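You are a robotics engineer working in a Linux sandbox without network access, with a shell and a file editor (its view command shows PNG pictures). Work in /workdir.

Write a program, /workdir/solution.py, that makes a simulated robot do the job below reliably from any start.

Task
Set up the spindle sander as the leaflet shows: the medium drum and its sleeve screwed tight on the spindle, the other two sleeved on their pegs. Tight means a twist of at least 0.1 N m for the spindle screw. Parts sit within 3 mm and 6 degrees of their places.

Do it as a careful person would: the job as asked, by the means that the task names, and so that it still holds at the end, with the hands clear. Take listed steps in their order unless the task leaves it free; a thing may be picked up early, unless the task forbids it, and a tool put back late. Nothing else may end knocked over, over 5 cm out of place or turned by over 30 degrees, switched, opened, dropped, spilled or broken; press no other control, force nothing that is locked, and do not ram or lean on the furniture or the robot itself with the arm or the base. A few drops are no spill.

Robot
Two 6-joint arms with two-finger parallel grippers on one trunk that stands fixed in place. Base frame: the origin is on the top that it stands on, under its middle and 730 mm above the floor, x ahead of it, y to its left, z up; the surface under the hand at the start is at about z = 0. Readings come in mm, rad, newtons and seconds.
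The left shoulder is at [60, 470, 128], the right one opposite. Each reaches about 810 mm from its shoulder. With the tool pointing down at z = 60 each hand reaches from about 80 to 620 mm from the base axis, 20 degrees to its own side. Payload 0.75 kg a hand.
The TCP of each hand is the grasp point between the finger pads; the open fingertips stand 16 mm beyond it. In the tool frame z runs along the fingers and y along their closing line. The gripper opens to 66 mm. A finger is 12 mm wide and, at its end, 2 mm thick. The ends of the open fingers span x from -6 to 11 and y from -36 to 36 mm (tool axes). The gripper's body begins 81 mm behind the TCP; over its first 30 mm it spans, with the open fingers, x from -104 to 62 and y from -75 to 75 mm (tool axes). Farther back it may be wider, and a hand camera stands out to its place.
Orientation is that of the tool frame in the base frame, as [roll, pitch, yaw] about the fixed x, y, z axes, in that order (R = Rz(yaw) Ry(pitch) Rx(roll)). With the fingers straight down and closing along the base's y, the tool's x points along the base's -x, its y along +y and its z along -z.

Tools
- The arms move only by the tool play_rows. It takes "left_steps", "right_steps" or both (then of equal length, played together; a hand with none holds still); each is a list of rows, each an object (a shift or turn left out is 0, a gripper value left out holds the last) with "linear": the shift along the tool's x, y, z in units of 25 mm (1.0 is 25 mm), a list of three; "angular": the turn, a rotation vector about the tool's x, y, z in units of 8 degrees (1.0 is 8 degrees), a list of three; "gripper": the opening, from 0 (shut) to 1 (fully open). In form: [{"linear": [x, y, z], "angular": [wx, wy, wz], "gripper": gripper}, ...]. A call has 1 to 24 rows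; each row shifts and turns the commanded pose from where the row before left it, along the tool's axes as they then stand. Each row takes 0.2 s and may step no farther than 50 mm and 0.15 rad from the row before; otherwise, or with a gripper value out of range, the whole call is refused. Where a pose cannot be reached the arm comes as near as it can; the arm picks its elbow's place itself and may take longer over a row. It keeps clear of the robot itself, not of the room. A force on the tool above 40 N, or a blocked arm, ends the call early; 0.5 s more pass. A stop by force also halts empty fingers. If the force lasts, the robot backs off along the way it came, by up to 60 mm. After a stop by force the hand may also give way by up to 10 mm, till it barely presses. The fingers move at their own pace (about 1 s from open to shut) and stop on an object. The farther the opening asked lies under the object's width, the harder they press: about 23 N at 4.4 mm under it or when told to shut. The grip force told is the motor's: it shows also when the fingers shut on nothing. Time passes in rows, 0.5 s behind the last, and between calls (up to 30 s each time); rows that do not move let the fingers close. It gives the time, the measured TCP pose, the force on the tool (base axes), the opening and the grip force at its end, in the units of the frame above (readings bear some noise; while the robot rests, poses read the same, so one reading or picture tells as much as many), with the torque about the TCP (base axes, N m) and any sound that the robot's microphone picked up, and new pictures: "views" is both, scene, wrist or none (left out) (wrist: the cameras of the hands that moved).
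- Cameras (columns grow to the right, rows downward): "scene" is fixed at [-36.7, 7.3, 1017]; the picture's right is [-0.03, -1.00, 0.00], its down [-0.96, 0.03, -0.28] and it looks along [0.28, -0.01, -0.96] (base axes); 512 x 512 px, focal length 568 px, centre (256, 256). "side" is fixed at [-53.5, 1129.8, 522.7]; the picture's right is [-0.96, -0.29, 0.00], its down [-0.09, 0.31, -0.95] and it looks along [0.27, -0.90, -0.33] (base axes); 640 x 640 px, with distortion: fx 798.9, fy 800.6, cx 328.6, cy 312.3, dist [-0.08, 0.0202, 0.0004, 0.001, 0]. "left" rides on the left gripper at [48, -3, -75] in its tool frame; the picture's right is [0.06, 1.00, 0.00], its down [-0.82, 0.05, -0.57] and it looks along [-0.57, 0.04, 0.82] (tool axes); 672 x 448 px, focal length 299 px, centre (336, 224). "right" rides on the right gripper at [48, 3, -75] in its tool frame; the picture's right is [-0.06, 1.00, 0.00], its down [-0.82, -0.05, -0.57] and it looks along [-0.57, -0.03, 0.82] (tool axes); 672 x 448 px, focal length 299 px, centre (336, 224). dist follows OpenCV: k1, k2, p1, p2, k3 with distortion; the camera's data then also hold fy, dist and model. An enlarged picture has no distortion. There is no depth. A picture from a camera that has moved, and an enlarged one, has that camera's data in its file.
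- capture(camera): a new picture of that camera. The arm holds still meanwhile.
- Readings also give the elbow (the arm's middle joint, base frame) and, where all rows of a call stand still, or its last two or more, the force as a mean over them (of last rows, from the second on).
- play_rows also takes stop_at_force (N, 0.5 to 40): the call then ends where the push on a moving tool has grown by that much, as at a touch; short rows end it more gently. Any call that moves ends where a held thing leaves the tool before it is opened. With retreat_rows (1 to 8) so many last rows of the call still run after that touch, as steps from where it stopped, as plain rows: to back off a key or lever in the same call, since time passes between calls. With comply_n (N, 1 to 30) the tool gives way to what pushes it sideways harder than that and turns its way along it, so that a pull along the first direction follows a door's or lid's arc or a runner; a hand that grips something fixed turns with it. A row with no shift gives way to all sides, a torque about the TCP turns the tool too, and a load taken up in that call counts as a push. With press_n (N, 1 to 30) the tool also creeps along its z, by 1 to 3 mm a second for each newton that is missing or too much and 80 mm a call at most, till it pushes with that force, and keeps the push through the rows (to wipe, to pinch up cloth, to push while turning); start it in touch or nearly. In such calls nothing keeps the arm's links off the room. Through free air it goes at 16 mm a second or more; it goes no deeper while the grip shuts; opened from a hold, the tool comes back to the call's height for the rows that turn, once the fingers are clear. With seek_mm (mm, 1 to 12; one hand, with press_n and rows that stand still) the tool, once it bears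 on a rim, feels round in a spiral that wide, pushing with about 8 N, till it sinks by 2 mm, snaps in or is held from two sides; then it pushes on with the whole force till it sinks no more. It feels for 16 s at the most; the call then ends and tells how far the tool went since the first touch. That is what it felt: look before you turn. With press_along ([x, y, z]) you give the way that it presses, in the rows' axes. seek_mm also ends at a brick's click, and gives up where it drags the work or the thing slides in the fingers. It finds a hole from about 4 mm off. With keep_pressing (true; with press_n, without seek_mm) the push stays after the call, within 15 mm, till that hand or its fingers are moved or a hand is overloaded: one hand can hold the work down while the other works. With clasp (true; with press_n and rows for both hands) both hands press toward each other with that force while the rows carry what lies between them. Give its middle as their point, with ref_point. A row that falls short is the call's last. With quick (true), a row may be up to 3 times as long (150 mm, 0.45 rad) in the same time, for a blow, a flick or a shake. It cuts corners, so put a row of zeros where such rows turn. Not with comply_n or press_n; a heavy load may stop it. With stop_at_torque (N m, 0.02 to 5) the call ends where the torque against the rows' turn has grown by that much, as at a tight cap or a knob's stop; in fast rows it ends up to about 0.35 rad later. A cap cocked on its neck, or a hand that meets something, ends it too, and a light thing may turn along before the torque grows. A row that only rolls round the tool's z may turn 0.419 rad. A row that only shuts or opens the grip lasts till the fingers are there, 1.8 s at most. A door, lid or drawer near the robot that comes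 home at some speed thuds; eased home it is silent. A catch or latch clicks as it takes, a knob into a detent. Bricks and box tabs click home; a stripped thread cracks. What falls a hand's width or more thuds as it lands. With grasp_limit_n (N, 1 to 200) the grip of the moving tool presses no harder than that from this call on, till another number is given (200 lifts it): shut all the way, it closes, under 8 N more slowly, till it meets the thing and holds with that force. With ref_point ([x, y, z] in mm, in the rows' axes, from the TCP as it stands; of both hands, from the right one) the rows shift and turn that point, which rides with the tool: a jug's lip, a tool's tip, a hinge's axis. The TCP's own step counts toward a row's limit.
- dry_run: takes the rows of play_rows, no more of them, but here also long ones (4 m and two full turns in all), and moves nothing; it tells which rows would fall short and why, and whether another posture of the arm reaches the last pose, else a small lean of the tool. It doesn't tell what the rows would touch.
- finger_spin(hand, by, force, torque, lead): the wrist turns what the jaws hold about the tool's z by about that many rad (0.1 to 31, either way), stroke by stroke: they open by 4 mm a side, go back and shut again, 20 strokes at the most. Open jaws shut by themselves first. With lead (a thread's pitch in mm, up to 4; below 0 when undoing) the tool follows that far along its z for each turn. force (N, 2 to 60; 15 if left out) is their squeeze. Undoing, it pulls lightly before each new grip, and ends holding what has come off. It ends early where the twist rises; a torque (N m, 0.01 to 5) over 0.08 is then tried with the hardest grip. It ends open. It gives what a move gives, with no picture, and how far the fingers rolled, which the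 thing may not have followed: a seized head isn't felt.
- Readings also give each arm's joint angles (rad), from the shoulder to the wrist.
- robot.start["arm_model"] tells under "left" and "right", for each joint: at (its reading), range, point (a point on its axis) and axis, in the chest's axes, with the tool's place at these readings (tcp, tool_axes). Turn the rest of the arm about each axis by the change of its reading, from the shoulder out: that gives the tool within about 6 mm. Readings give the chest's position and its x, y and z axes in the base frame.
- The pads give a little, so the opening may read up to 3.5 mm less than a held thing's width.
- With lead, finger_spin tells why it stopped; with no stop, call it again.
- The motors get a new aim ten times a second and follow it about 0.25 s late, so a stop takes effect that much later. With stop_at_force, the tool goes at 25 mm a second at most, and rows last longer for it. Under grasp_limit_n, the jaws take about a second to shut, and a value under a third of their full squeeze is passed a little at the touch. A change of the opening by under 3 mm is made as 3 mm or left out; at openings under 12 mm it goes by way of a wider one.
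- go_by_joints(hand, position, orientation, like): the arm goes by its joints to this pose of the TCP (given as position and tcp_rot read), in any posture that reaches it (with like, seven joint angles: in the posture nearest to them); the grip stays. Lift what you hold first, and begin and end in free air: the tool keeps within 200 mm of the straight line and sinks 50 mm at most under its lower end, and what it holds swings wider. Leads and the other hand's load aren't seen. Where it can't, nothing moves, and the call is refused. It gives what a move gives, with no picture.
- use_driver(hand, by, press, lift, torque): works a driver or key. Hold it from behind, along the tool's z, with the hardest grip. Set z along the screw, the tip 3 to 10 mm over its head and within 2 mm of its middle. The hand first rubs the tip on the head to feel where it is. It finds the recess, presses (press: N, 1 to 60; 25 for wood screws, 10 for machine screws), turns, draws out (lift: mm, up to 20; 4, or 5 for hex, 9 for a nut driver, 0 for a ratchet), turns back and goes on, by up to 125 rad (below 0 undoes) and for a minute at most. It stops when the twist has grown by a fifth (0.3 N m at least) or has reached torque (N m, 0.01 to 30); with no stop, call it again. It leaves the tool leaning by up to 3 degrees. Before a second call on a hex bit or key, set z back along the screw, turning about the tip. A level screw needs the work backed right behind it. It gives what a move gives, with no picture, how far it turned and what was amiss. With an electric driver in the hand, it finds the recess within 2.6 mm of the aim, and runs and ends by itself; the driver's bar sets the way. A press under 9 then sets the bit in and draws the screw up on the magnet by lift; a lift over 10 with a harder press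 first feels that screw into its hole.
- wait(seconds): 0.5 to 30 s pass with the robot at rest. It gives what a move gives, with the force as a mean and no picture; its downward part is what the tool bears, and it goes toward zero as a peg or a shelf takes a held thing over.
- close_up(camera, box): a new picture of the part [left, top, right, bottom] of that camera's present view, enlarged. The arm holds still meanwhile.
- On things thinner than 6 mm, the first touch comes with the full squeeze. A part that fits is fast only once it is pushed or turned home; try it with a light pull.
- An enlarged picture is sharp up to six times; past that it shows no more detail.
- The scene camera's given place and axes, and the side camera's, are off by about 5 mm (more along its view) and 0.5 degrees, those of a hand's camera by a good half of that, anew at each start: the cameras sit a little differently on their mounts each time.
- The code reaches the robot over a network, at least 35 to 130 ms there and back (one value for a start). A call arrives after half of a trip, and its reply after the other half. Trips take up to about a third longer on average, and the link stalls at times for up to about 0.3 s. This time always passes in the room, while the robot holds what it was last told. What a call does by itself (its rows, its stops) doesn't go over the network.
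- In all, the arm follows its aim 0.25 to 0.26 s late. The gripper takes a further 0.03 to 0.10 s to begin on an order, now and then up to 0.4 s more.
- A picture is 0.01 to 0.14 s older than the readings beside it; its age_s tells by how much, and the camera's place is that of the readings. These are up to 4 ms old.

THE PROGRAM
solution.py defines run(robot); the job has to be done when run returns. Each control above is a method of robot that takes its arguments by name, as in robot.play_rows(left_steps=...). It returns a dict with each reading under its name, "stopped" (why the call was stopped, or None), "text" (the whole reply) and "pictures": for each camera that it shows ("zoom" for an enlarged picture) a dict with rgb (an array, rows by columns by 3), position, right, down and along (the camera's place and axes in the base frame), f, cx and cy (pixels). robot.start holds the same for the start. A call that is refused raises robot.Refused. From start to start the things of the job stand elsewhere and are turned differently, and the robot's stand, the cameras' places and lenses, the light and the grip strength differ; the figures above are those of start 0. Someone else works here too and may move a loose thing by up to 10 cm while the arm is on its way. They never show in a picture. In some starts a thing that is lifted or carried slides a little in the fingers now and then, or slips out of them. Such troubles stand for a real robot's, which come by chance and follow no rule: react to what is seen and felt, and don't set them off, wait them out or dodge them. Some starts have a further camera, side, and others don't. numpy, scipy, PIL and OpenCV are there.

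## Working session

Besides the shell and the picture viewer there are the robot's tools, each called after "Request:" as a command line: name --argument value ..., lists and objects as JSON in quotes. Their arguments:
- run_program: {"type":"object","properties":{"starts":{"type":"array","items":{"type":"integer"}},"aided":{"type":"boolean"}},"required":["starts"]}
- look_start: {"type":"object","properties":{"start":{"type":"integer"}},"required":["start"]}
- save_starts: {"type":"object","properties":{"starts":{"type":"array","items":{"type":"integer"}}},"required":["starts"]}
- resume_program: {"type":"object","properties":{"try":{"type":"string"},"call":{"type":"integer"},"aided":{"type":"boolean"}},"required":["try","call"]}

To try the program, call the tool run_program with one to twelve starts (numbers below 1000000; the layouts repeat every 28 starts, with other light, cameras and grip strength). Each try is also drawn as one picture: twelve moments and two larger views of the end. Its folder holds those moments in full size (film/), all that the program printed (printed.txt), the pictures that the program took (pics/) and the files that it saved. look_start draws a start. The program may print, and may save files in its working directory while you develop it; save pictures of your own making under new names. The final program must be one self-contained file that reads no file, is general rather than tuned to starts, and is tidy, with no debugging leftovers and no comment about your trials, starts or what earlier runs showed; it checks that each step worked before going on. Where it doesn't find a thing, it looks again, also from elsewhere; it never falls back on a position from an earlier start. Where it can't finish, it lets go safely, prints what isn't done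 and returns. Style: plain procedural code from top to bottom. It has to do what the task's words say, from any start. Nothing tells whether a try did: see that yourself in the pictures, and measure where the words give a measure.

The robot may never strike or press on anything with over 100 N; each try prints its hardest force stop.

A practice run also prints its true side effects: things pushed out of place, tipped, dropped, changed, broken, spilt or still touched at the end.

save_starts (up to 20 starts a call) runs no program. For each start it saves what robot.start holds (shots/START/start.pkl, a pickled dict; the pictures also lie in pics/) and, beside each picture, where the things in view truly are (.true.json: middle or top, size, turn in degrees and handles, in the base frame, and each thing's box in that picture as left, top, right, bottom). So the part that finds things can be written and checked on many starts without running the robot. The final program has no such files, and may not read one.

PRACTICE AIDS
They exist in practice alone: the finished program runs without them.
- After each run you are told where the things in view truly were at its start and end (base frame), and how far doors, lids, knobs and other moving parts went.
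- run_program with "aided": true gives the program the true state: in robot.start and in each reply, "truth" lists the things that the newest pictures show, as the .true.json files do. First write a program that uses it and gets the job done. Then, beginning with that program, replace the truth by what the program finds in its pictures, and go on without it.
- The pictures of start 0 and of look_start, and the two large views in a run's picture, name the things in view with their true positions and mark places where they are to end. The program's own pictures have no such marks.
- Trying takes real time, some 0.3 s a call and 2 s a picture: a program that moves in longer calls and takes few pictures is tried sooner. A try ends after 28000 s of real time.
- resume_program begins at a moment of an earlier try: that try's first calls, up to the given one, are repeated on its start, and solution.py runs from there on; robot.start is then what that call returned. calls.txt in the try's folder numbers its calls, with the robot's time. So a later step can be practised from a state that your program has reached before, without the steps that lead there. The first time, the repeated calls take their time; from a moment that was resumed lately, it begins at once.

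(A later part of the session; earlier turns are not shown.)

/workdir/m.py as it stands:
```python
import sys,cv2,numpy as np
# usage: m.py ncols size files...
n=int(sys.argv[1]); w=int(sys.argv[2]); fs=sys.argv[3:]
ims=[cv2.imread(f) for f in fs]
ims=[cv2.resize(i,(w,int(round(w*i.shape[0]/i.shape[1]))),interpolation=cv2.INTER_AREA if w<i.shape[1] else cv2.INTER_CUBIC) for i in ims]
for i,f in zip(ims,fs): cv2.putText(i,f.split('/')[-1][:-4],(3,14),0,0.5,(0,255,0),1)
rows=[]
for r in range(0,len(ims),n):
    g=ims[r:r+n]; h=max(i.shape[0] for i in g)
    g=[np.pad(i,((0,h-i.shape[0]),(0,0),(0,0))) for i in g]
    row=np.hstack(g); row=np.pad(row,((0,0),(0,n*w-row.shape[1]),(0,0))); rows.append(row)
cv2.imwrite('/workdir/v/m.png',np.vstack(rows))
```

```bash
cd /workdir && cat src/i_work.py src/h_plan.py
```

```text
# ---------------------------------------------------------------- picking and fitting

def miss_of(arm, goal, point):
    """The way from a point of the tool to where the goal pose has it."""
    return carry(goal, point) - carry(tool_now(arm), point)


def sink(arm, goal, point, axis=UP, push=5):
    """Lowers the tool along an axis to a pose or till it pushes with that force. Returns how far it stays short."""
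    free = arm.force @ axis
    beyond = max(-2.5, (goal - tool_aimed(arm))[:3, 3] @ axis)
    for step in range(10):
        if not go_straight(arm, shifted(goal, -beyond * axis), 6):
            break
        short = -miss_of(arm, goal, point) @ axis
        log('   sink', round(beyond, 1), round(short, 1), arm.force)  #DBG
        if short < 0.7 or arm.force @ axis - free > push or beyond > 12:
            break
        lag = arm.aim - arm.trim - arm.q
        arm.trim = arm.trim + 0.35 * np.clip(lag, -0.012, 0.012) * [0, 1, 0, 0, 0, 0]
        beyond += np.clip(0.4 * short, 1, 3)
    return -miss_of(arm, goal, point) @ axis


def rise(arm, height, axis=UP, step=12):
    """Lifts the tool along an axis, as far as the arm reaches. Returns whether the move ran to its end."""
    tool = tool_aimed(arm)
    return go_straight(arm, shifted(tool, min(height, max(headroom(arm.hand, tool, axis), 10)) * axis), step)


def holding(arm, name):
    if name == 'screw':
        return SHANK_RADIUS < arm.width < PARTS[name].h + 3
    return -5 < arm.width - 2 * THINGS[name].r < 2


def shift_of(name, old, new):
    """How far a part's ends have moved between two poses."""
    ends = [[0, 0, 0], [0, 0, max(PARTS[name].h, PARTS[name].r)]]
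    a, b = carry(old, ends), carry(new, ends)
    return min(np.linalg.norm(a - other, axis=1).max() for other in ([b, b[::-1]] if PARTS[name].h > 30 else [b]))


def look_over(cell, arm, name):
    """Updates the map from a hand's camera. Returns how far things round the named part stood off it, or None."""
    part, seen = PARTS[name], spot_parts(cell, snap(arm), loose_names(cell), 0.45)
    expected = seen.pop(name, cell.parts[name])
    pose = find_part(arm, name, expected, 12, 0.7)
    if pose is None:
        middle = carry(invert(tool_now(arm) @ arm.mount), middle_of(name, expected))
        pic = snap(arm, middle, np.hypot(part.r, part.h / 2) + 45)
        pose = spot_parts(cell, pic, [name], 0.25, name if foot_level(name, expected) > BOARD_TOP + 11 else None).get(name)
        log('  over', show('over', pic, [(invert(pic.view) @ (expected if pose is None else pose), lambda e: part_edges(name, e), True)]), np.sort([c[0] for c in DBG.choices])[::-1][:3])  #DBG
    if pose is not None:
        seen[name] = pose
    log('  shifts', {n: round(shift_of(n, cell.parts[n], p)) for n, p in seen.items() if n in cell.parts})  #DBG
    shifts = [shift_of(other, cell.parts[other], pose) if other in cell.parts else np.inf for other, pose in seen.items()
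              if np.linalg.norm(pose[:3, 3] - expected[:3, 3]) < 130]
    cell.parts.update(seen)
    return max(shifts) if name in seen else None


def viewpoint(cell, place):
    """The arm and the tool's pose from which a camera looks down on a place most easily. The pose may be None."""
    solids, shape, choices = solids_of(cell), hand_shape(FULL_OPENING), []
    for arm in cell.arms:
        for heading in heading_from(arm.hand, place) + np.arange(-90, 91, 30) * DEG:
            for slant in np.array([12, 25, 38, 50]) * DEG:
                tool = camera_over(arm, place, heading, slant, 250)
                choices.append((pose_cost(solids, arm.hand, tool, (-25, 0), shape) + 2 * slant, arm, tool))
    cost, arm, tool = min(choices, key=lambda choice: choice[0])
    return arm, tool if cost < np.inf else None


def bring_hand(cell, arm, tool):
    """Parks the other arm and takes this one's open hand to a pose. Returns whether it got there."""
    for other in cell.arms:
        if other is not arm:
            park(cell, other)
    return travel(cell, arm, tool, FULL_OPENING)


def approach(cell, name, away_from):
    """Brings a hand over a part. Returns the plan for it, or None if the part is not where the map has it."""
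    for attempt in range(5):
        plan = plan_move(cell, name, away_from)
        if plan.cost < np.inf:
            log('plan', name, round(plan.cost, 1), plan.arm.hand, round(plan.lean / DEG), DBG.t, '' if plan.rest is None else plan.rest[:3, 2:].T.ravel())  #DBG
            arm, view = plan.arm, look_pose(solids_of(cell, but=name), plan.arm.hand, plan.tool)
        else:
            log('no plan', name)  #DBG
            arm, view = viewpoint(cell, middle_of(name, cell.parts[name]))
            if view is None or attempt:
                break
        if not bring_hand(cell, arm, view):
            shun(cell, arm, plan.tool if plan.cost < np.inf else view)
            continue
        shift = look_over(cell, arm, name)
        if shift is None:
            return None
        if shift < 7 and plan.cost < np.inf:
            break
    return plan


def reach_for(arm, name, pose, tool):
    """Guides the open fingers round a part. Returns its pose as last seen, or None if they did not get there."""
    part, way = PARTS[name], way_out(tool)
    top = carry(pose, [[0, 0, 0], [0, 0, part.h]])[:, 2].max() + part.r * np.hypot(*pose[:2, 2])
    hover = top + 9 - tip_level(tool)
    grasp, leeway = invert(pose) @ tool, [1.0, 2.0] if name == 'screw' else [2.0, min(2.0, 31.2 - part.r)]
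    for height, reach in ((hover + 25, 9), (hover, 4)):
        if not come_down(arm, shifted(tool, min(height, headroom(arm.hand, tool, way)) * way), 0.9):
            return None
        pose = find_part(arm, name, pose, reach)
        if pose is None:
            return None
        tool = off_the_ground(name, pose, pose @ grasp)
    set_opening(arm, opening_for(name))
    for attempt in range(6):
        miss = miss_of(arm, tool, part.pad)
        log('  pick miss', np.array([miss @ np.cross(way, tool[:3, 1]), miss @ tool[:3, 1], miss @ way + hover]))  #DBG
        if abs(miss @ tool[:3, 1]) < leeway[1] and abs(miss @ np.cross(way, tool[:3, 1])) < leeway[0]:
            break
        if not come_down(arm, shifted(tool, hover * way)):
            return None
    short = sink(arm, tool, part.pad, way)
    log('  at grasp', miss_of(arm, tool, part.pad), arm.force, DBG.t)  #DBG
    return pose if short < 3 else None


def pick(cell, arm, name, pose, tool):
    """Takes a part with the planned grasp. Returns whether the hand holds it, lifted."""
    pose = reach_for(arm, name, pose, tool)
    if pose is not None:
        set_opening(arm, 0, grasp_limit_n=PARTS[name].squeeze)
        log('  width', round(arm.width - 2 * PARTS[name].r, 1), DBG.reply[arm.hand + '_gripper_force'])  #DBG
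        if holding(arm, name):
            arm.held, arm.grasp = name, invert(tool_now(arm)) @ pose
            if abs(arm.grasp[1, 2]) < 0.2:
                arm.grasp = frame(about_y(np.arctan2(arm.grasp[0, 2], arm.grasp[2, 2])), arm.grasp[:3, 3] * [1, 0, 1])
            del cell.parts[name]
            rise(arm, 100, pose[:3, 2] if pose[2, 2] > 0.99 else UP)
            if holding(arm, name):
                return True
        arm.held = None
        set_opening(arm, opening_for(name))
    shun(cell, arm, tool)
    rise(arm, 80, way_out(tool))
    return False


def put_down(cell, arm, rest=None):
    """Sets the held part down in that pose or, failing that, wherever is easiest, and lets it go."""
    name = arm.held
    if name in PARTS and holding(arm, name) and abs(arm.grasp[1, 2]) < 0.3:
        measure_grasp(arm)
    for attempt in range(4):
        solids = solids_of(cell)
        if not holding(arm, name):
            break
        if rest is None or rest_cost(solids, arm.hand, name, arm.grasp, rest) == np.inf:
            rest = min(((extra + rest_cost(solids, arm.hand, name, arm.grasp, rest), rest)
                        for extra, group in rest_choices(cell, solids, name) for rest in group), key=lambda choice: choice[0])[1]
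        tool = off_the_ground(name, rest, rest @ invert(arm.grasp))
        log('put down', name, rest[:3, 3], rest[:3, 2], rest_cost(solids, arm.hand, name, arm.grasp, rest))  #DBG
        if travel(cell, arm, shifted(tool, 50 * UP)) and come_down(arm, shifted(tool, 12 * UP), 0.9):
            sink(arm, shifted(tool, -3 * UP), THINGS[name].pad, push=4)
            rest = shifted(rest, (tool_now(arm) @ arm.grasp - rest)[:3, 3] * [1, 1, 0])
            if name in PARTS:
                cell.parts[name] = rest
            else:
                cell.driver = rest
            break
        shun(cell, arm, tool)
        rise(arm, 40)
        rest = None
    arm.held = None
    set_opening(arm, opening_for(name))
    rise(arm, 100)


def tool_for(arm, seat):
    """The tool's pose that puts the held part on a seat while turning it as little as can be."""
    axes = tool_aimed(arm)[:3, :3] @ arm.grasp[:3, :3]
    return frame(swing(axes[:, 2], seat[:3, 2]) @ axes, seat[:3, 3]) @ invert(arm.grasp)


def sight(cell, arm, sander, reach):
    """From one picture, the held part's place in the fingers and the sander's pose; None if either is unclear."""
    pic = snap(arm)
    if not (holding(arm, arm.held) and (grasp_unchanged(arm, pic) or measure_grasp(arm))):
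        return None
    pic.held = arm.held, invert(arm.mount) @ arm.grasp
    return find_sander(cell, pic, sander, reach)


def held_on(arm, sander, name):
    """The held part's pose over its seat, with heights counted as on the sander."""
    return invert(seat_pose(sander, name, 0)) @ tool_now(arm) @ arm.grasp


def fit_on(cell, arm, name, seat):
    """Carries the held part to a pose on its seat and lets it go there. Returns whether it got that far."""
    part, axis, sander = PARTS[name], cell.sander[:3, 2], cell.sander
    above = shifted(seat, (part.entry + 35 - release_level(name, arm.grasp)) * axis) @ invert(arm.grasp)
    if not travel(cell, arm, above):
        return False
    for height, gain, reach in ((20, 1.0, 24), (9, 0.8, 6)):
        come_down(arm, tool_for(arm, seat_pose(sander, name, part.entry + height)), gain)
        sander = sight(cell, arm, sander, reach)
        if sander is None:
            return False
    for attempt in range(14):
        come_down(arm, tool_for(arm, seat_pose(sander, name, part.entry + 4.5)), 0.6)
        sander = sight(cell, arm, sander, 0)
        if sander is None:
            return False
        over = held_on(arm, sander, name)
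        log(' hover', over[:3, 3] - part.entry * UP, over[:2, 2] / DEG, arm.force)  #DBG
        if np.hypot(*over[:2, 3]) > 0.7 + 0.05 * attempt:
            continue
        level = max(release_level(name, arm.grasp), part.entry - 6)
        sink(arm, tool_for(arm, seat_pose(sander, name, level)), arm.grasp[:3, 3], axis)
        sander = sight(cell, arm, sander, 0)
        if sander is None:
            return False
        over = held_on(arm, sander, name)
        log(' entered', over[:3, 3] - part.entry * UP, over[:2, 2] / DEG, arm.force)  #DBG
        if over[2, 3] < min(level + 3.2, part.entry - 0.5):
            break
    else:
        return False
    goal = tool_for(arm, seat_pose(sander, name, release_level(name, arm.grasp)))
    deep = over[2, 3] > release_level(name, arm.grasp) + 10
    if deep and not go_straight(arm, shifted(goal, 6 * axis), 5, stop_at_force=18):
        return False
    short = sink(arm, goal, arm.grasp[:3, 3], axis)
    over = held_on(arm, sander, name)
    log(' down', round(short, 1), over[:3, 3] - part.seat[2] * UP, over[:2, 2] / DEG, arm.force)  #DBG
    if short > 8:
        return False
    set_opening(arm, 2 * part.r + 6)
    arm.held = None
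    rise(arm, max(part.entry, part.seat[2] + part.h) + 25 - carry(invert(sander) @ tool_now(arm), FINGER_TIP)[2], axis)
    return True


# ---------------------------------------------------------------- choosing a hand and a grasp

def grasp_pose(name, lean):
    """The tool's pose in a part's frame when it holds the part at that lean."""
    axes = pointing_down(0, lean)
    return frame(axes, THINGS[name].grip * UP - axes @ THINGS[name].pad)


def tip_level(tool, opening=0):
    """The height of the fingertips' lowest corner."""
    return carry(tool, FINGER_TIP + [[x, y * (opening / 2 + 2), 0] for x in (-5, 5) for y in (-1, 1)])[:, 2].min()


def way_out(tool):
    """The steepest direction in which the tool can leave a part that lies between its fingers."""
    return unit(UP - tool[:3, 1] * tool[2, 1])


def way_back(tool):
    """The direction in which the tool backs off a part so that its camera keeps that in view."""
    return -tool[:3, 2] if tool[2, 0] < 0 else way_out(tool)


def foot_level(name, pose):
    """The height of a part's lowest point."""
    part, slant = THINGS[name], np.hypot(*pose[:2, 2])
    rims = [(0, SHANK_RADIUS), (SHANK_LENGTH, part.r)] if name == 'screw' else [(0, part.r), (part.h, part.r)]
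    return min(pose[2, 3] + z * pose[2, 2] - radius * slant for z, radius in rims)


def off_the_ground(name, pose, tool):
    """A grasp raised so that the fingertips stay above what the part lies or leans on."""
    floor = foot_level(name, pose)
    if name == 'washer' and abs(floor - BOARD_TOP - STANDS[name][2]) < 4:
        floor = BOARD_TOP
    if 0.4 < abs(pose[2, 2]) < 0.96 and floor < BOARD_TOP / 2:
        floor += BOARD_TOP
    low = floor + 0.3 - tip_level(tool, opening_for(name) * (abs(tool[2, 1]) > 0.1))
    return shifted(tool, max(low, 0) / way_out(tool)[2] * way_out(tool))


def opening_for(name):
    return 34 if name == 'screw' else min(FULL_OPENING, 2 * THINGS[name].r + 18)


def release_level(name, grasp):
    """The level on the sander at which a part is let go."""
    return max(PARTS[name].seat[2], PARTS[name].stop - tip_level(invert(grasp)))


def pose_cost(solids, hand, tool, heights, shape):
    """How awkward the poses at these heights above a tool pose are; infinite if one cannot be taken."""
    joints = [joints_of(hand, shifted(tool, height * way_out(tool))) for height in heights]
    room = min(joint_room(q) for q in joints)
    if room < 0.02:
        return np.inf
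    gaps = np.min([room_to(solids, hand, q, shape) for q in joints], axis=0)
    ends = carry(tool, shape[:FINGER_END_POINTS, :3])
    for back, half, row in zip(solids.back[:SURFACES], solids.half, gaps):
        row[:FINGER_END_POINTS][carry(back, ends)[:, 2] > half[2] - 6] = np.inf
    gaps = gaps.min(1)
    if gaps.min() < -4:
        return np.inf
    crowding = 8 / (np.clip(gaps, 0, 30) + 2) - 0.25 - 2 * np.minimum(gaps, 0)
    failures = sum(other == hand and np.abs(q - joints[0]).max() < 0.25 for other, q in solids.shunned)
    return 0.3 / (min(room, 0.5) + 0.05) + crowding.sum() + 0.1 * abs(joints[0][5]) + 2 * failures ** 2


def shun(cell, arm, tool):
    """Notes a pose at which something went wrong, so that other ways are preferred."""
    log('shun', arm.hand)  #DBG
    cell.shunned.append((arm.hand, joints_of(arm.hand, tool)))


def best_pick(solids, hand, name, pose, lean):
    """The cost, the part's pose and the tool's pose of the best way to take a part at that lean."""
    part, shape = PARTS[name], hand_shape(opening_for(name))
    ends = [pose] if name in ('screw', 'clamp disc') else [pose, pose @ frame(about_y(np.pi), part.h * UP)]
    choices = [(np.inf, None, None)]
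    for end in ends:
        for heading in np.arctan2(-end[2, 1], -end[2, 0]) + HEADINGS:
            turned = end @ frame(about_z(heading))
            tool = turned @ grasp_pose(name, lean)
            if tool[2, 2] < -np.cos(52 * DEG) and abs(tool[2, 1]) < (0.51 if part.h > 30 else 0.13):
                tool = off_the_ground(name, turned, tool)
                cost = pose_cost(solids, hand, tool, (0, 25, 60), shape) + 2 * (1 + tool[2, 2]) + 7.5 * abs(tool[2, 1])
                choices.append((cost + 1.0 * (cost < np.inf and headroom(hand, tool) < 90), turned, tool))
    return min(choices, key=lambda choice: choice[0])


def headroom(hand, tool, way=UP):
    """How far the tool can go one way from a pose, up to 100 mm."""
    return next((h for h in range(100, 0, -10) if joint_room(joints_of(hand, shifted(tool, h * way))) > 0), 0)


def look_pose(solids, hand, tool):
    """The pose backed off from a grasp, from which the camera overlooks the part and what is round it."""
    way, shape = way_back(tool), hand_shape(FULL_OPENING)
    poses = [shifted(tool, rise * way_out(tool) + (100 - rise) * way) for rise in (0, 25, 50)]
    poses += [shifted(tool, height * way_out(tool)) for height in (80, 70)]
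    costs = [pose_cost(solids, hand, pose, (0,), shape) + i for i, pose in enumerate(poses)]
    return poses[np.argmin(costs)] if min(costs) < np.inf else shifted(tool, 60 * way_out(tool))


def best_seat(cell, solids, arm, name, grasp):
    """The cost and the held part's pose of the best heading at which to fit it with the sander in view."""
    part, shape = PARTS[name], hand_shape(2 * PARTS[name].r + 5)
    level = release_level(name, grasp)
    heights = np.linspace(0, max(part.entry + 35 - level, 50), 3)
    pic = Record(**{**vars(arm.camera), 'free': arm.camera.free.copy(), 'held': (name, invert(arm.mount) @ grasp)})
    mask_fingers(pic, arm.mount, 2 * part.r)
    seats = [seat_pose(cell.sander, name, level) @ frame(about_z(heading)) for heading in HEADINGS]
    best = np.inf, None
    for cost, seat in sorted(((pose_cost(solids, arm.hand, seat @ invert(grasp), heights, shape), seat) for seat in seats),
                             key=lambda choice: choice[0]):
        if cost < best[0]:
            views = [seat @ frame(origin=(part.entry + h - level) * UP) @ invert(grasp) @ arm.mount for h in (-5, 20)]
            count = min(len(visible_edges(pic, invert(view) @ cell.sander, lambda eye: sander_edges(eye, cell.fitted)))
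                        for view in views)
            DBG.count = count  #DBG
            if count > 34 and cost + (45 / count) ** 4 < best[0]:
                best = cost + (45 / count) ** 4, seat
    return best


def fitting_leans(name):
    """The leans at which a part may be fitted, each with its cost. At these the camera sees its lower end."""
    if name == 'screw':
        return [(lean * DEG, abs(lean + 50) / 10) for lean in (-62, -58, -54, -50, -46, -42)]
    if PARTS[name].h > 30:
        return [(lean * DEG, abs(lean) / 12) for lean in (-60, -52, -45, -30, 0, 8, 15, 22, 30)]
    return [(lean * DEG, abs(lean) / 7) for lean in (-30, -22, -15, -8, 0, 8, 15, 22, 30)]


def fitting_ways(cell, solids, name):
    """The arms and leans with which a part can be fitted, each with its cost, the cheapest first."""
    ways = [(cost + best_seat(cell, solids, arm, name, invert(grasp_pose(name, lean)))[0], arm, lean)
            for arm in cell.arms for lean, cost in fitting_leans(name)]
    return sorted((way for way in ways if way[0] < np.inf), key=lambda way: way[0])


def plan_pick(solids, ways, name, pose):
    """The cheapest of the ways, with the pick from a pose counted in; the cost is infinite if there is none."""
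    best = Record(cost=np.inf)
    for cost, arm, lean in ways:
        if cost + 0.5 < best.cost:
            pick_cost, turned, tool = best_pick(solids, arm.hand, name, pose, lean)
            if cost + pick_cost < best.cost:
                best = Record(cost=cost + pick_cost, arm=arm, pose=turned, tool=tool, lean=lean, rest=None)
    return best


def rough_picks(cell, solids, pose):
    """For each arm the best way to take the screw by its middle, any way round, only to move it."""
    shape, picks = hand_shape(opening_for('screw')), []
    pose = pose @ frame(about_z(np.arctan2(-pose[2, 1], -pose[2, 0])))
    for arm in cell.arms:
        choices = []
        for heading in np.arctan2(pose[1, 2], pose[0, 2]) + HEADINGS:
            for lean in (-30, -15, 0, 15, 30, 45):
                axes = pointing_down(heading, lean * DEG)
                tool = off_the_ground('screw', pose, frame(axes, middle_of('screw', pose) - axes @ PARTS['screw'].pad))
                askew = abs(np.sin(2 * angle_between(axes[:, 1], pose[:3, 2])))
                cost = AWKWARD + pose_cost(solids, arm.hand, tool, (0, 25, 60), shape) + 3 * askew + abs(lean) / 20
                choices.append(Record(cost=cost, arm=arm, pose=pose, tool=tool, lean=lean * DEG))
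        picks.append(min(choices, key=lambda choice: choice.cost))
    return picks


def free_spots(cell, solids, name):
    """Places on the board that are clear of everything, spread well apart, the most open first."""
    reach = np.subtract(BOARD_HALF, 40)
    spots = carry(cell.board, [(x, y, 0) for x in np.linspace(-reach[0], reach[0], 13)
                               for y in np.linspace(-reach[1], reach[1], 37)])
    room = np.minimum(distances(solids, spots + 5 * UP)[2:].min(0) - THINGS[name].r, 70)
    chosen = []
    for i in np.argsort(np.linalg.norm(spots - REST_NEAR, axis=1) / 20 - room):
        if room[i] > 18 and all(np.linalg.norm(spots[i] - spot) > 50 for spot in chosen):
            chosen.append(spots[i])
    return chosen


def rests_at(name, spot, lying):
    """The poses in which a part can be set down on a spot, in groups that differ only by a turn about its axis."""
    if not lying:
        return [[resting(name, spot, spot[2], heading) for heading in HEADINGS]]
    tilt = SCREW_TILT if name == 'screw' else np.pi / 2
    return [[resting(name, spot, spot[2], heading, tilt) @ frame(about_z(spin)) for spin in (0, np.pi)]
            for heading in HEADINGS[::2]]


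def rest_cost(solids, hand, name, grasp, rest):
    tool = rest @ invert(grasp)
    if tool[2, 2] > 0.01:
        return np.inf
    shape = hand_shape(opening_for(name), name if name == 'driver' else None, grasp)
    return pose_cost(solids, hand, tool, (0, 25, 50), shape) + 2 * (1 + tool[2, 2])


def rest_choices(cell, solids, name, away_from=None):
    """Groups of poses in which a part could be set down, each with what that costs in itself."""
    spots = [spot for spot in free_spots(cell, solids, name) if away_from is None or np.linalg.norm(spot - away_from) > 150]
    standing = [(0, group) for spot in spots[:24] for group in rests_at(name, spot, False)]
    lying = [(3 * (name != 'screw'), group) for spot in spots[:12] for group in rests_at(name, spot, True)]
    return lying if name in ('screw', 'driver') else standing + lying if PARTS[name].h > 30 else standing


def plan_move(cell, name, away_from=None):
    """The cheapest way to take a part to its seat or, if that is awkward, to a rest from which it is easier.

    With away_from, the part is only to be cleared from that place.
    """
    solids, pose = solids_of(cell, but=name), cell.parts[name]
    ways = fitting_ways(cell, solids, name)
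    best = plan_pick(solids, ways if away_from is None else [], name, pose)
    if best.cost < AWKWARD:
        return best
    most = 135 if name == 'screw' else 90 if PARTS[name].h > 30 else 45
    picks = [plan_pick(solids, [(AWKWARD / 2, arm, lean * DEG)], name, pose)
             for arm in cell.arms for lean in range(-most, most + 1, 15)]
    picks += rough_picks(cell, solids, pose) if name == 'screw' else []
    for extra, group in rest_choices(cell, solids, name, away_from):
        choices = [(extra + pick.cost + rest_cost(solids, pick.arm.hand, name, invert(pick.tool) @ pick.pose, rest),
                    pick, rest) for pick in picks if extra + pick.cost + 2.5 < best.cost for rest in group]
        cost, pick, rest = min(choices, key=lambda choice: choice[0], default=(np.inf, None, None))
        if cost + 1.5 < best.cost:
            cost += plan_pick(solids, ways, name, rest).cost
            if cost < best.cost:
                best = Record(**{**vars(pick), 'cost': cost, 'rest': rest})
    return best
```

```bash
cd /workdir && ls runs/041_start138 | head -5; python3 m.py 3 500 runs/041_start138/d103*.jpg runs/041_start138/d104*.jpg runs/041_start138/d105*.jpg runs/041_start138/d106*.jpg runs/041_start138/d107*.jpg runs/041_start138/d109*.jpg; cat src/a_const.py; cat src/f_look.py
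```

```text
bench11.pkl
bench540.pkl
bench648.pkl
calls.txt
d001.pkl
"""Sets up the spindle sander as its leaflet shows.

The scene camera maps the bench. Each arm is then calibrated against the sander, and every part is
picked and fitted by matching its known outline in the hand's camera. Lengths are in mm and angles in
rad. A pose is a 4 x 4 matrix in the base frame. A part's origin is the middle of its lower end, with z
along its axis. The sander's origin is where the spindle meets the table's top, with x toward the pegs.
"""
from types import SimpleNamespace as Record

import cv2
import numpy as np
from scipy.optimize import least_squares
from scipy.spatial.transform import Rotation

UP = np.array([0.0, 0.0, 1.0])
DEG = np.pi / 180
UPRIGHT = np.cos(2.5 * DEG)

# The arms.
HANDS = ('left', 'right')
SIDE = {'left': 1, 'right': -1}
SHOULDER = {'left': np.array([60.0, 470.0, 128.0]), 'right': np.array([60.0, -470.0, 128.0])}
UPPER_ARM, FOREARM, HAND_LENGTH, ELBOW_BEND = 305.94, 300.0, 199.7, 0.1974
JOINT_LOW = np.array([-1.6, -1.2, 0.42, -2.6, 0.3, -2.95])
JOINT_HIGH = np.array([2.2, 1.15, 2.8, 2.6, 2.12, 2.95])
JOINT_SWEEP = np.array([500, 500, 400, 250, 250, 250])
RUN_UP = np.array([0.017, -0.03, -0.03, -0.024, 0.02, 0.02])
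FULL_OPENING, PAD_GIVE = 66.0, 0.4
FINGER_TIP = np.array([3.0, 0.0, 16.2])
PARKED = np.array([170.0, 0.0, 200.0])
OFFSET_DOUBT = np.array([0.015, 0.02, 0.03, 0.04, 0.04, 0.04])
MOUNT_DOUBT = np.array([0.004, 0.006, 0.004])
SANDER_DOUBT = np.array([10, 10, 10, 0.04, 0.04, 0.03])

# The hand's shape. A finger's sections: way back from its end, its span in x and its faces beyond the opening.
FINGER_SECTIONS = ((0, -2, 8, 0, 2), (12, -6, 10, 1, 8), (25, -11, 13, 2, 14), (40, -16, 16, 4, 21),
                   (58, -20, 20, 4, 29), (78, -24, 24, 4, 36))
HAND_BLOCKS = (((-24, -75, -111), (24, 75, -81), (3, 7, 2)), ((32, -20, -100), (66, 20, -66), (3, 3, 2)),
               ((-110, -25, -135), (-45, 25, -96), (4, 3, 2)), ((-40, -40, -175), (40, 40, -125), (3, 3, 2)))
LINK_RADIUS, POLE_RADIUS, POLE_TOP, FOOT_RADIUS, FOOT_TOP = 50.0, 45.0, 900.0, 110.0, 40.0
TURRET_RADIUS, TURRET_TOP = 80.0, 300.0
FINGER_END_POINTS, SURFACES = 16, 4
AWKWARD, REST_NEAR = 9.0, np.array([280.0, 0.0, 0.0])
HEADINGS = np.arange(0, 360, 15) * DEG

# The sander.
TABLE_HALF, TABLE_UNDER = (85.0, 80.0), -7.2
HOLE_RADIUS, HOLE_FLOOR = 31.0, -8.0
SPINDLE_RADIUS, SPINDLE_TOP, DRUM_TOP = 6.35, 70.5, 67.0
PLATE_TOP, PLATE_END, PLATE_HALF, PAD_TOP, SANDER_FOOT = -55.0, 180.5, 70.0, -53.8, -69.5
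LARGE_PEG, SMALL_PEG, PEG_TOP = (137.6, 32.05), (137.6, -45.3), -5.0
LARGE_PAD, SMALL_PAD, SANDER_WEIGHT = 30.2, 17.15, (20.0, 0.0, -50.0)

# The bench and the board that the things stand on.
BENCH_MIDDLE, BENCH_HALF, WORK_HALF, TILE = np.array([350.0, 0.0, 0.0]), (375, 600), (310, 540), 300
BOARD_HALF, BOARD_TOP, SANDER_LEVEL = (160.0, 400.0), 12.0, 82.0
STANDS, STAND_RADIUS = {'washer': (35, 190, 8), 'throat ring': (29, 275, 10), 'screw': (-35, 185, 14)}, 12
TOOL_BLOCK, BLOCK_HALF, BLOCK_TOP, DRIVER_HALF = (100, -340, 0), (35, 52.5), 70, (25, 27)
RIGHT_WALL, BACK_WALL = -612, 380
LEAFLET_FOOT, LEAFLET_LEAN, LEAFLET_HALF, LEAFLET_HEIGHT = 202, 27 * DEG, 210, 297

# Brightness, redness and yellowness of each material against the bench: the usual values and their spread.
TINT = np.float32([[1 / 3, 1, 0], [1 / 3, -1, 1], [1 / 3, 0, -1]])
COLOURS = {'black': ((-1.0, -0.19, -0.3), (0.6, 0.1, 0.12)), 'steel': ((0.1, -0.17, -0.27), (0.8, 0.09, 0.1)),
           'red': ((-0.9, 0.68, -0.05), (1.0, 0.2, 0.2)), 'yellow': ((0.0, 0.03, 1.1), (0.7, 0.15, 0.35)),
           'brass': ((0.1, 0.0, 0.52), (0.8, 0.16, 0.2)), 'brown': ((-0.7, 0.13, 0.28), (0.7, 0.09, 0.11)),
           'blue': ((-0.8, -0.55, -0.8), (1.0, 0.18, 0.25))}

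# The parts, in the leaflet's order. r, bore and h: radii and height. rim and mouth: their chamfers. The tool's
# point pad grips the axis at the height grip. On the sander a part enters at the level entry and rests at
# seat, while the fingers stay above the level stop.
TALL = dict(pad=(3, 0, 8), grip=57.5, stop=PAD_TOP)
DRUM = dict(TALL, bore=6.9, h=70.0, rim=2.0, mouth=1.0, colour='black', squeeze=14)
SLEEVE = dict(TALL, h=69.0, rim=0.3, mouth=0.4, squeeze=8)
FLAT = dict(pad=FINGER_TIP, rim=0.85, mouth=0.95, squeeze=200)
PARTS = {
    'washer': Record(**FLAT, r=21.5, bore=6.85, h=5.0, colour='steel', grip=-0.5,
                     seat=(0, 0, HOLE_FLOOR), entry=SPINDLE_TOP, stop=-5.0),
    'medium drum': Record(**DRUM, r=19.05, seat=(0, 0, HOLE_FLOOR + 5), entry=SPINDLE_TOP),
    'medium sleeve': Record(**SLEEVE, r=21.5, bore=19.6, colour='red', seat=(0, 0, HOLE_FLOOR + 5), entry=DRUM_TOP),
    'throat ring': Record(**FLAT, r=30.0, bore=23.0, h=8.0, colour='yellow', grip=2.5,
                          seat=(0, 0, HOLE_FLOOR), entry=DRUM_TOP, stop=0.0),
    'clamp disc': Record(**FLAT, r=17.0, bore=3.45, h=9.0, colour='brass', grip=2.5,
                         seat=(0, 0, DRUM_TOP), entry=SPINDLE_TOP, stop=DRUM_TOP),
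    'screw': Record(pad=(4, 0, 13), r=5.5, bore=0.0, h=24.0, rim=0.7, mouth=0.0, colour='steel', grip=21.4, squeeze=200,
                    seat=(0, 0, DRUM_TOP + 9 - 20), entry=DRUM_TOP + 9, stop=DRUM_TOP + 15),
    'large drum': Record(**DRUM, r=25.4, seat=(*LARGE_PEG, PAD_TOP), entry=PEG_TOP),
    'small drum': Record(**DRUM, r=12.7, seat=(*SMALL_PEG, PAD_TOP), entry=PEG_TOP),
    'large sleeve': Record(**SLEEVE, r=27.85, bore=25.95, colour='brown', seat=(*LARGE_PEG, PAD_TOP),
                           entry=PAD_TOP + 70),
    'small sleeve': Record(**SLEEVE, r=15.15, bore=13.25, colour='blue', seat=(*SMALL_PEG, PAD_TOP),
                           entry=PAD_TOP + 70),
}

# The electric screwdriver. Its origin is the bit's tip, and its black patches face along x. It runs when pressed.
DRIVER = Record(pad=(3, 0, 3), grip=178.0, r=21.0, h=220.0, squeeze=200)
THINGS = {**PARTS, 'driver': DRIVER}
HANDLE_LOW, HANDLE_ROUND, PATCH_HALF, PATCH_LOW, PATCH_TOP = 113.3, 6.3, 13.0, 127.7, 192.3
NOSE_RADIUS, NOSE_LOW, SHAFT_RADIUS, BIT_RADIUS, BIT_TOP, POINT_TOP = 14.0, 94.7, 3.3, 3.0, 24.0, 5.0
SOCKET_RADIUS, SOCKET_DEPTH = 4.9, 64.0
DRIVER_LEAN, DRIVER_OPENING, DRIVER_PRESS = -76 * DEG, 54, 10
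METALS = ('steel', 'brass')
SHANK_RADIUS, SHANK_LENGTH, HEAD_FACE, HEAD_RECESS, DISC_RECESS = 2.9, 20.0, 4.42, 2.88, 4.25
SCREW_TILT, SCREW_LOOSE, SEATED = 81.5 * DEG, 6.0, 3.0


# ---------------------------------------------------------------- looking through a hand's camera

def enlarged(robot, camera, whole, around=None, radius=0):
    """A picture free of distortion, enlarged to a ball given in the camera's frame if there is one."""
    size = np.array(whole.free.shape[::-1])
    half, middle = size / 2, size / 2
    if around is not None:
        half = half * np.clip(radius * whole.f / around[2] / half[1], 1 / 5.5, 1)
        middle = np.clip(project(whole, around), half, size - half)
    corners = np.r_[middle - half, middle + half].round().astype(int).tolist()
    return as_picture(robot.close_up(camera=camera, box=corners)['pictures']['zoom'])


def snap(arm, around=None, radius=0):
    """A picture from the hand's camera with the fingers masked."""
    pic = enlarged(arm.robot, arm.hand, arm.camera, around, radius)
    pic.view = tool_now(arm) @ arm.mount
    pic.bare = pic.free.copy()
    mask_fingers(pic, arm.mount, arm.width)
    return pic


def find_sander(cell, pic, expected, reach):
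    """The sander's pose as a picture shows it, searched within reach pixels of the expected one, or None.

    If the outline fits poorly there, it is searched more widely and turned as well.
    """
    def outline(eye):
        return sander_edges(eye, cell.fitted, pic.held[0] if pic.held else '')

    guess, share = invert(pic.view) @ expected, 0
    if reach < 40:
        start = slide_outline(pic, [guess], outline, reach) if reach else guess
        pose, share, count = fit_outline(pic, start, outline, [5, 5, 5, 0.005, 0.005, 0.005])
    if share < 0.8:
        turns = [(0, 0, a * DEG) for a in (-7, -3.5, 0, 3.5, 7)]
        for scale in (1, 0.93, 1.07):
            start = slide_outline(pic, variants(guess, np.zeros(3), [scale], turns), outline, max(reach, 44))
            start = fit_outline(pic, start, outline, [20, 20, 20, 0.08, 0.08, 0.08], (12, 10, 8, 6))[0]
            other = fit_outline(pic, start, outline, [5, 5, 5, 0.02, 0.02, 0.02])
            if share == 0 or other[1] > share + 0.06:
                log('  wide', round(share, 2), round(other[1], 2))  #DBG
                pose, share, count = other
    log('  sander', show('sander', pic, [(pose, outline, True)] + ([(pic.held[1], lambda e: part_edges(pic.held[0], e), False)] if pic.held else [])), round(share, 2), count, (pic.view @ pose)[:3, 3] - expected[:3, 3], turn_vector((pic.view @ pose)[:3, :3] @ expected[:3, :3].T) / DEG)  #DBG
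    return pic.view @ pose if share > 0.58 and count > 30 else None


def fit_mount(arm, pic):
    """How far the camera sits off its nominal mount, in six numbers, from the fingers' outline, or None."""
    bare = Record(**{**vars(pic), 'free': pic.bare, 'maps': None})
    edges, tip = finger_edges(arm.width), frame(origin=FINGER_TIP)
    edges[:, :3] -= FINGER_TIP
    guesses = variants(invert(nominal_mount(arm.hand)) @ tip, np.zeros(3), np.linspace(0.88, 1.12, 9))
    pose, share, _ = max((fit_outline(bare, slide_outline(bare, [guess], lambda eye: edges, 30), lambda eye: edges,
                                      [4, 4, 4, 0.008, 0.008, 0.008]) for guess in guesses), key=lambda found: found[1])
    if share < .85: log('  mount', show('mount', bare, [(pose, lambda eye: edges, True)]), round(share, 2), (tip @ invert(pose))[:3, 3])  #DBG
    step = invert(nominal_mount(arm.hand)) @ tip @ invert(pose)
    return np.r_[step[:3, 3], turn_vector(step[:3, :3])] if share > 0.75 else None


def camera_over(arm, place, heading, slant, height):
    """The tool's pose at which its camera looks at a place from that height, slanting toward the heading."""
    axes = pointing_down(heading, slant - 35 * DEG)
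    eye = place + height * np.array([-np.cos(heading) * np.tan(slant), -np.sin(heading) * np.tan(slant), 1])
    return frame(axes, eye - axes @ arm.mount[:3, 3])


def calibration_poses(cell, arm, count):
    """Tool poses that show the sander from well apart."""
    solids, shape, choices = solids_of(cell, arm), hand_shape(FULL_OPENING), []
    middle = carry(cell.sander, [30, 0, 0])
    for heading in heading_from(arm.hand, middle) + np.arange(-120, 121, 20) * DEG:
        for slant in np.array([12, 25, 38, 50, 58]) * DEG:
            q = joints_of(arm.hand, camera_over(arm, middle, heading, slant, 235))
            if joint_room(q) > 0.05 and clearance(solids, arm.hand, q, shape) > 40:
                choices.append((slant, q))
    steep = max(40 * DEG, min(slant for slant, _ in choices) + 10 * DEG)
    choices = [q for slant, q in choices if slant < steep]
    chosen = [min(choices, key=lambda q: abs(q[5]) + abs(q[3]))]
    while len(chosen) < count:
        chosen.append(max(choices, key=lambda q: min(np.linalg.norm((q - c) * [2, 2, 2, 2, 2, 1]) for c in chosen)))
    return [tool_of(arm.hand, q) for q in chosen[:1] + sorted(chosen[1:], key=lambda q: q[5])]


def solve_calibration(cell, views, mounts, start):
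    """The joint offsets, camera mounts and sander pose that best explain the views taken so far."""
    doubt = np.r_[OFFSET_DOUBT, MOUNT_DOUBT, OFFSET_DOUBT, MOUNT_DOUBT, SANDER_DOUBT]

    def apply(x):
        for arm, part in zip(cell.arms, (x * doubt)[:18].reshape(2, 9)):
            arm.offsets = part[:6]
            arm.mount = frame(turn(part[6:]), FINGER_TIP - turn(part[6:]) @ FINGER_TIP) @ mounts[arm.hand]
        cell.sander = start @ nudge((x * doubt)[18:])

    def residuals(x):
        apply(x)
        errors = [invert(cell.sander) @ tool_of(arm.hand, q + arm.offsets) @ arm.mount @ seen for arm, q, seen in views]
        gap = sander_gap(cell.board, shifted(cell.sander, (start - cell.sander)[:3, 3] * [1, 1, 0]))
        return np.concatenate([x, [gap / 1.5]] + [np.r_[e[:3, 3] / 0.8, turn_vector(e[:3, :3]) / 0.005] for e in errors])

    found = least_squares(residuals, np.zeros(24), loss='soft_l1', f_scale=2, ftol=1e-4)
    apply(found.x)
    if len(views) in (5, 10): log('  calib', (found.x * doubt)[:18] / DEG, cell.sander[:3, 3], cell.sander[:2, 2] / DEG, 'worst', np.abs(found.fun[25:]).reshape(-1, 6).max(1))  #DBG


def calibrate(cell):
    """Looks at the sander with each hand. Returns whether both saw it often enough."""
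    views, mounts, start = [], {arm.hand: arm.mount for arm in cell.arms}, cell.sander
    for arm in cell.arms[::-1]:
        steps, seen = [], 0
        for goal in calibration_poses(cell, arm, 5):
            travel(cell, arm, goal, FULL_OPENING)
            pic = snap(arm)
            steps += [step for step in [fit_mount(arm, pic)] if step is not None]
            sander = find_sander(cell, pic, cell.sander, 90 if seen < 2 else 44)
            if steps:
                mounts[arm.hand] = nominal_mount(arm.hand) @ nudge(np.median(steps, axis=0))
            if sander is not None:
                seen += 1
                views.append((arm, arm.q, invert(pic.view) @ sander))
                solve_calibration(cell, views, mounts, start)
        park(cell, arm)
        if seen < 2:
            return False
    shift = (cell.sander - start)[:3, 3] * [1, 1, 0]
    cell.scene_shift, cell.board = cell.scene_shift + shift, shifted(cell.board, shift)
    cell.stand = cell.driver = stand_on(cell.board)
    cell.leaflet = None if cell.leaflet is None else shifted(cell.leaflet, shift)
    cell.parts = {name: shifted(pose, shift) for name, pose in cell.parts.items()}
    return True


def fit_part(pic, name, guess, doubt, reach, width=None):
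    """A part's pose in the camera's frame and the share of its outline that fits, searched within reach mm.

    With a width, the part is the one in the fingers, which squeeze a soft part out of round.
    """
    part, loose = PARTS[name], width is None
    pivot = UP * (part.h / 2 if loose else part.grip)
    oval = np.array([1, 1 if loose or part.h < 30 else min(1, (width + PAD_GIVE) / 2 / part.r), 1])

    def outline(eye):
        return part_edges(name, eye / oval + pivot) * np.tile(oval, 2) - np.r_[pivot, 0, 0, 0]

    DBG.outline = lambda e: outline(e - pivot) + np.r_[pivot, 0, 0, 0]  #DBG
    pose = guess @ frame(origin=pivot)
    depth = max(pose[2, 3], 40)
    turns = [np.zeros(3)] + [np.eye(3)[axis] * share * doubt[3 + axis] for axis in (0, 1)
                             for share in (-1, -0.5, 0.5, 1) if doubt[3 + axis] > 0.05]
    scales = 1 + np.linspace(-1, 1, 3) * min(reach, doubt[2], 6) / depth
    pose = slide_outline(pic, variants(pose, np.zeros(3), scales, turns), outline,
                         int(np.clip(reach * pic.f / depth, 4, 70)), loose)
    first = np.clip(1.5 * pic.f / depth, 4, 10)
    pose, share, _ = fit_outline(pic, pose, outline, doubt, (first, 0.7 * first, 0.5 * first, 2, 2), loose)
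    for step in (0.03, 0.015):
        for start in variants(pose, np.zeros(3), 1 + np.array([-step, step]) * min(1, doubt[2] / 4)):
            other, other_share, _ = fit_outline(pic, slide_outline(pic, [start], outline, 6, loose), outline, doubt,
                                                (3, 2, 2), loose)
            if other_share > share + 0.02:
                pose, share = other, other_share
    return pose @ frame(origin=-pivot), share


def find_part(arm, name, expected, reach, least=0.55):
    """A loose part's pose from a close look at where it is expected, or None."""
    part = PARTS[name]
    middle = carry(invert(tool_now(arm) @ arm.mount) @ expected, [0, 0, part.h / 2])
    pic = snap(arm, middle, np.hypot(part.r, part.h / 2) + reach + 6)
    slant = abs(expected[2, 2])
    doubt = [reach / 2 + 2] * 3 + ([0.01, 0.01] if slant > UPRIGHT else [0.12, 0.1 if slant > 0.3 else 0.02]) + [0.001]
    pose, share = fit_part(pic, name, invert(pic.view) @ expected, doubt, reach)
    log('  part', name, show('part', pic, [(pose, lambda e: part_edges(name, e), True)]), round(share, 2), carry(pic.view @ pose, [0, 0, part.h / 2]), carry(pic.view @ pose, [0, 0, part.h / 2]) - carry(expected, [0, 0, part.h / 2]), (pic.view @ pose)[:3, 2])  #DBG
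    return pic.view @ pose if share > least else None


def shows_colour(pic, name, top):
    """Whether a fair share of a part's top face, given by its pose in the camera's frame, has the part's colour."""
    part = PARTS[name]
    usual, spread = np.float32(COLOURS[part.colour])
    pixels = project(pic, carry(top, circle_edges([0, 0, 0], (part.r + part.bore) / 2, 40)[:, :3]))
    tint = np.log(sample(pic.image, pixels[None])[0] + 3) @ TINT + COLOURS['steel'][0]
    DBG.colour = np.mean(np.linalg.norm(((tint - usual) / (spread + 0.1))[:, 1:], axis=1) < 2)  #DBG
    return part.colour in ('steel', 'black') or np.mean(np.linalg.norm(((tint - usual) / (spread + 0.1))[:, 1:], axis=1) < 2) > 0.2


def find_on_post(cell, arm, name):
    """A part's pose on its spindle or peg as the hand's camera shows it from above, and its height over its seat."""
    part = PARTS[name]
    sander = find_sander(cell, snap(arm), cell.sander, 24)
    if sander is None:
        return None, np.inf
    seat = seat_pose(sander, name)
    pic = snap(arm, carry(invert(tool_now(arm) @ arm.mount) @ seat, (part.h + 5) * UP), part.r + 18)

    def outline(eye):
        edges = part_edges(name, eye + part.h * UP)
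        edges = edges[edges[:, 2] > (0 if name == 'screw' else part.h - 4)]
        if name in ('washer', 'throat ring'):
            post = SPINDLE_RADIUS if name == 'washer' else PARTS['medium sleeve'].r
            edges = edges[~behind_cylinder(edges[:, :3], eye + part.h * UP, post + 1, 0, SPINDLE_TOP - HOLE_FLOOR)]
        if name == 'screw':
            edges = edges[edges[:, 2] > SHANK_LENGTH - 4]
        return edges - np.r_[part.h * UP, 0, 0, 0]

    tops = [invert(pic.view) @ seat @ frame(origin=(part.h + height) * UP)
            for height in (0, 3, 6, 9, 13, 18, 24, 31, 39, 48, 58) if height < part.entry - part.seat[2] + 8]
    tries = [fit_outline(pic, slide_outline(pic, [top], outline, int(1.5 * pic.f / top[2, 3]) + 2), outline,
                         [1, 1, 2, 0.02, 0.02, 0.001], (4, 3, 2)) for top in tops]
    heights = [(invert(seat) @ pic.view @ top)[2, 3] - part.h for top, _, _ in tries]
    best = np.argmax([share - 0.1 * (abs(height) > SEATED) for (_, share, _), height in zip(tries, heights)])
    log('  post', name, show('post', pic, [(tries[best][0], outline, True)]), round(tries[best][1], 2), (invert(seat) @ pic.view @ tries[best][0])[:3, 3] - part.h * UP, np.round([t[1] for t in tries][:5], 2), np.round(heights[:5], 1))  #DBG
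    if tries[best][1] < 0.45 or not shows_colour(pic, name, tries[best][0]):
        log('  not on post', shows_colour(pic, name, tries[best][0]))  #DBG
        return None, np.inf
    return pic.view @ tries[best][0] @ frame(origin=-part.h * UP), heights[best]


def measure_grasp(arm):
    """Measures from a close look how the held part sits in the fingers. Returns whether it was seen there."""
    name, part = arm.held, PARTS[arm.held]
    guess, cocked = invert(arm.mount) @ arm.grasp, 0.18 if name == 'screw' else 0.01
    pic = snap(arm, carry(guess, [0, 0, part.h * 0.6]), np.hypot(part.r, part.h / 2) + 8)
    pose, share = fit_part(pic, name, guess, [1.5, 0.4, 1.5, cocked, 0.015, 0.001], 3, arm.width)
    if share < 0.8:
        other, other_share = fit_part(pic, name, guess, [5, 0.4, 5, cocked + 0.02, 0.2, 0.001], 14, arm.width)
        if other_share > share + 0.1:
            pose, share = other, other_share
    log('  held', name, show('held', pic, [(pose, DBG.outline, False)]), round(share, 2), (invert(guess) @ pose)[:3, 3], turn_vector((invert(guess) @ pose)[:3, :3]) / DEG, 'y', carry(arm.mount @ pose, [0, 0, PARTS[name].grip])[1].round(2))  #DBG
    if share > 0.45:
        arm.grasp = arm.mount @ pose
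    return share > 0.45


def grasp_unchanged(arm, pic):
    """Whether a picture shows the held part where it was measured."""
    known = invert(arm.mount) @ arm.grasp
    pose, share = fit_part(pic, arm.held, known, [1, 0.4, 1, 0.01, 0.03, 0.001], 3, arm.width)
    ends = [[0, 0, 0], [0, 0, PARTS[arm.held].h]]
    moved = np.abs(project(pic, carry(pose, ends)) - project(pic, carry(known, ends))).max()
    if not (share > 0.45 and moved < 1.8): log('  changed', round(share, 2), round(moved, 1))  #DBG
    return share > 0.45 and moved < 1.8
```

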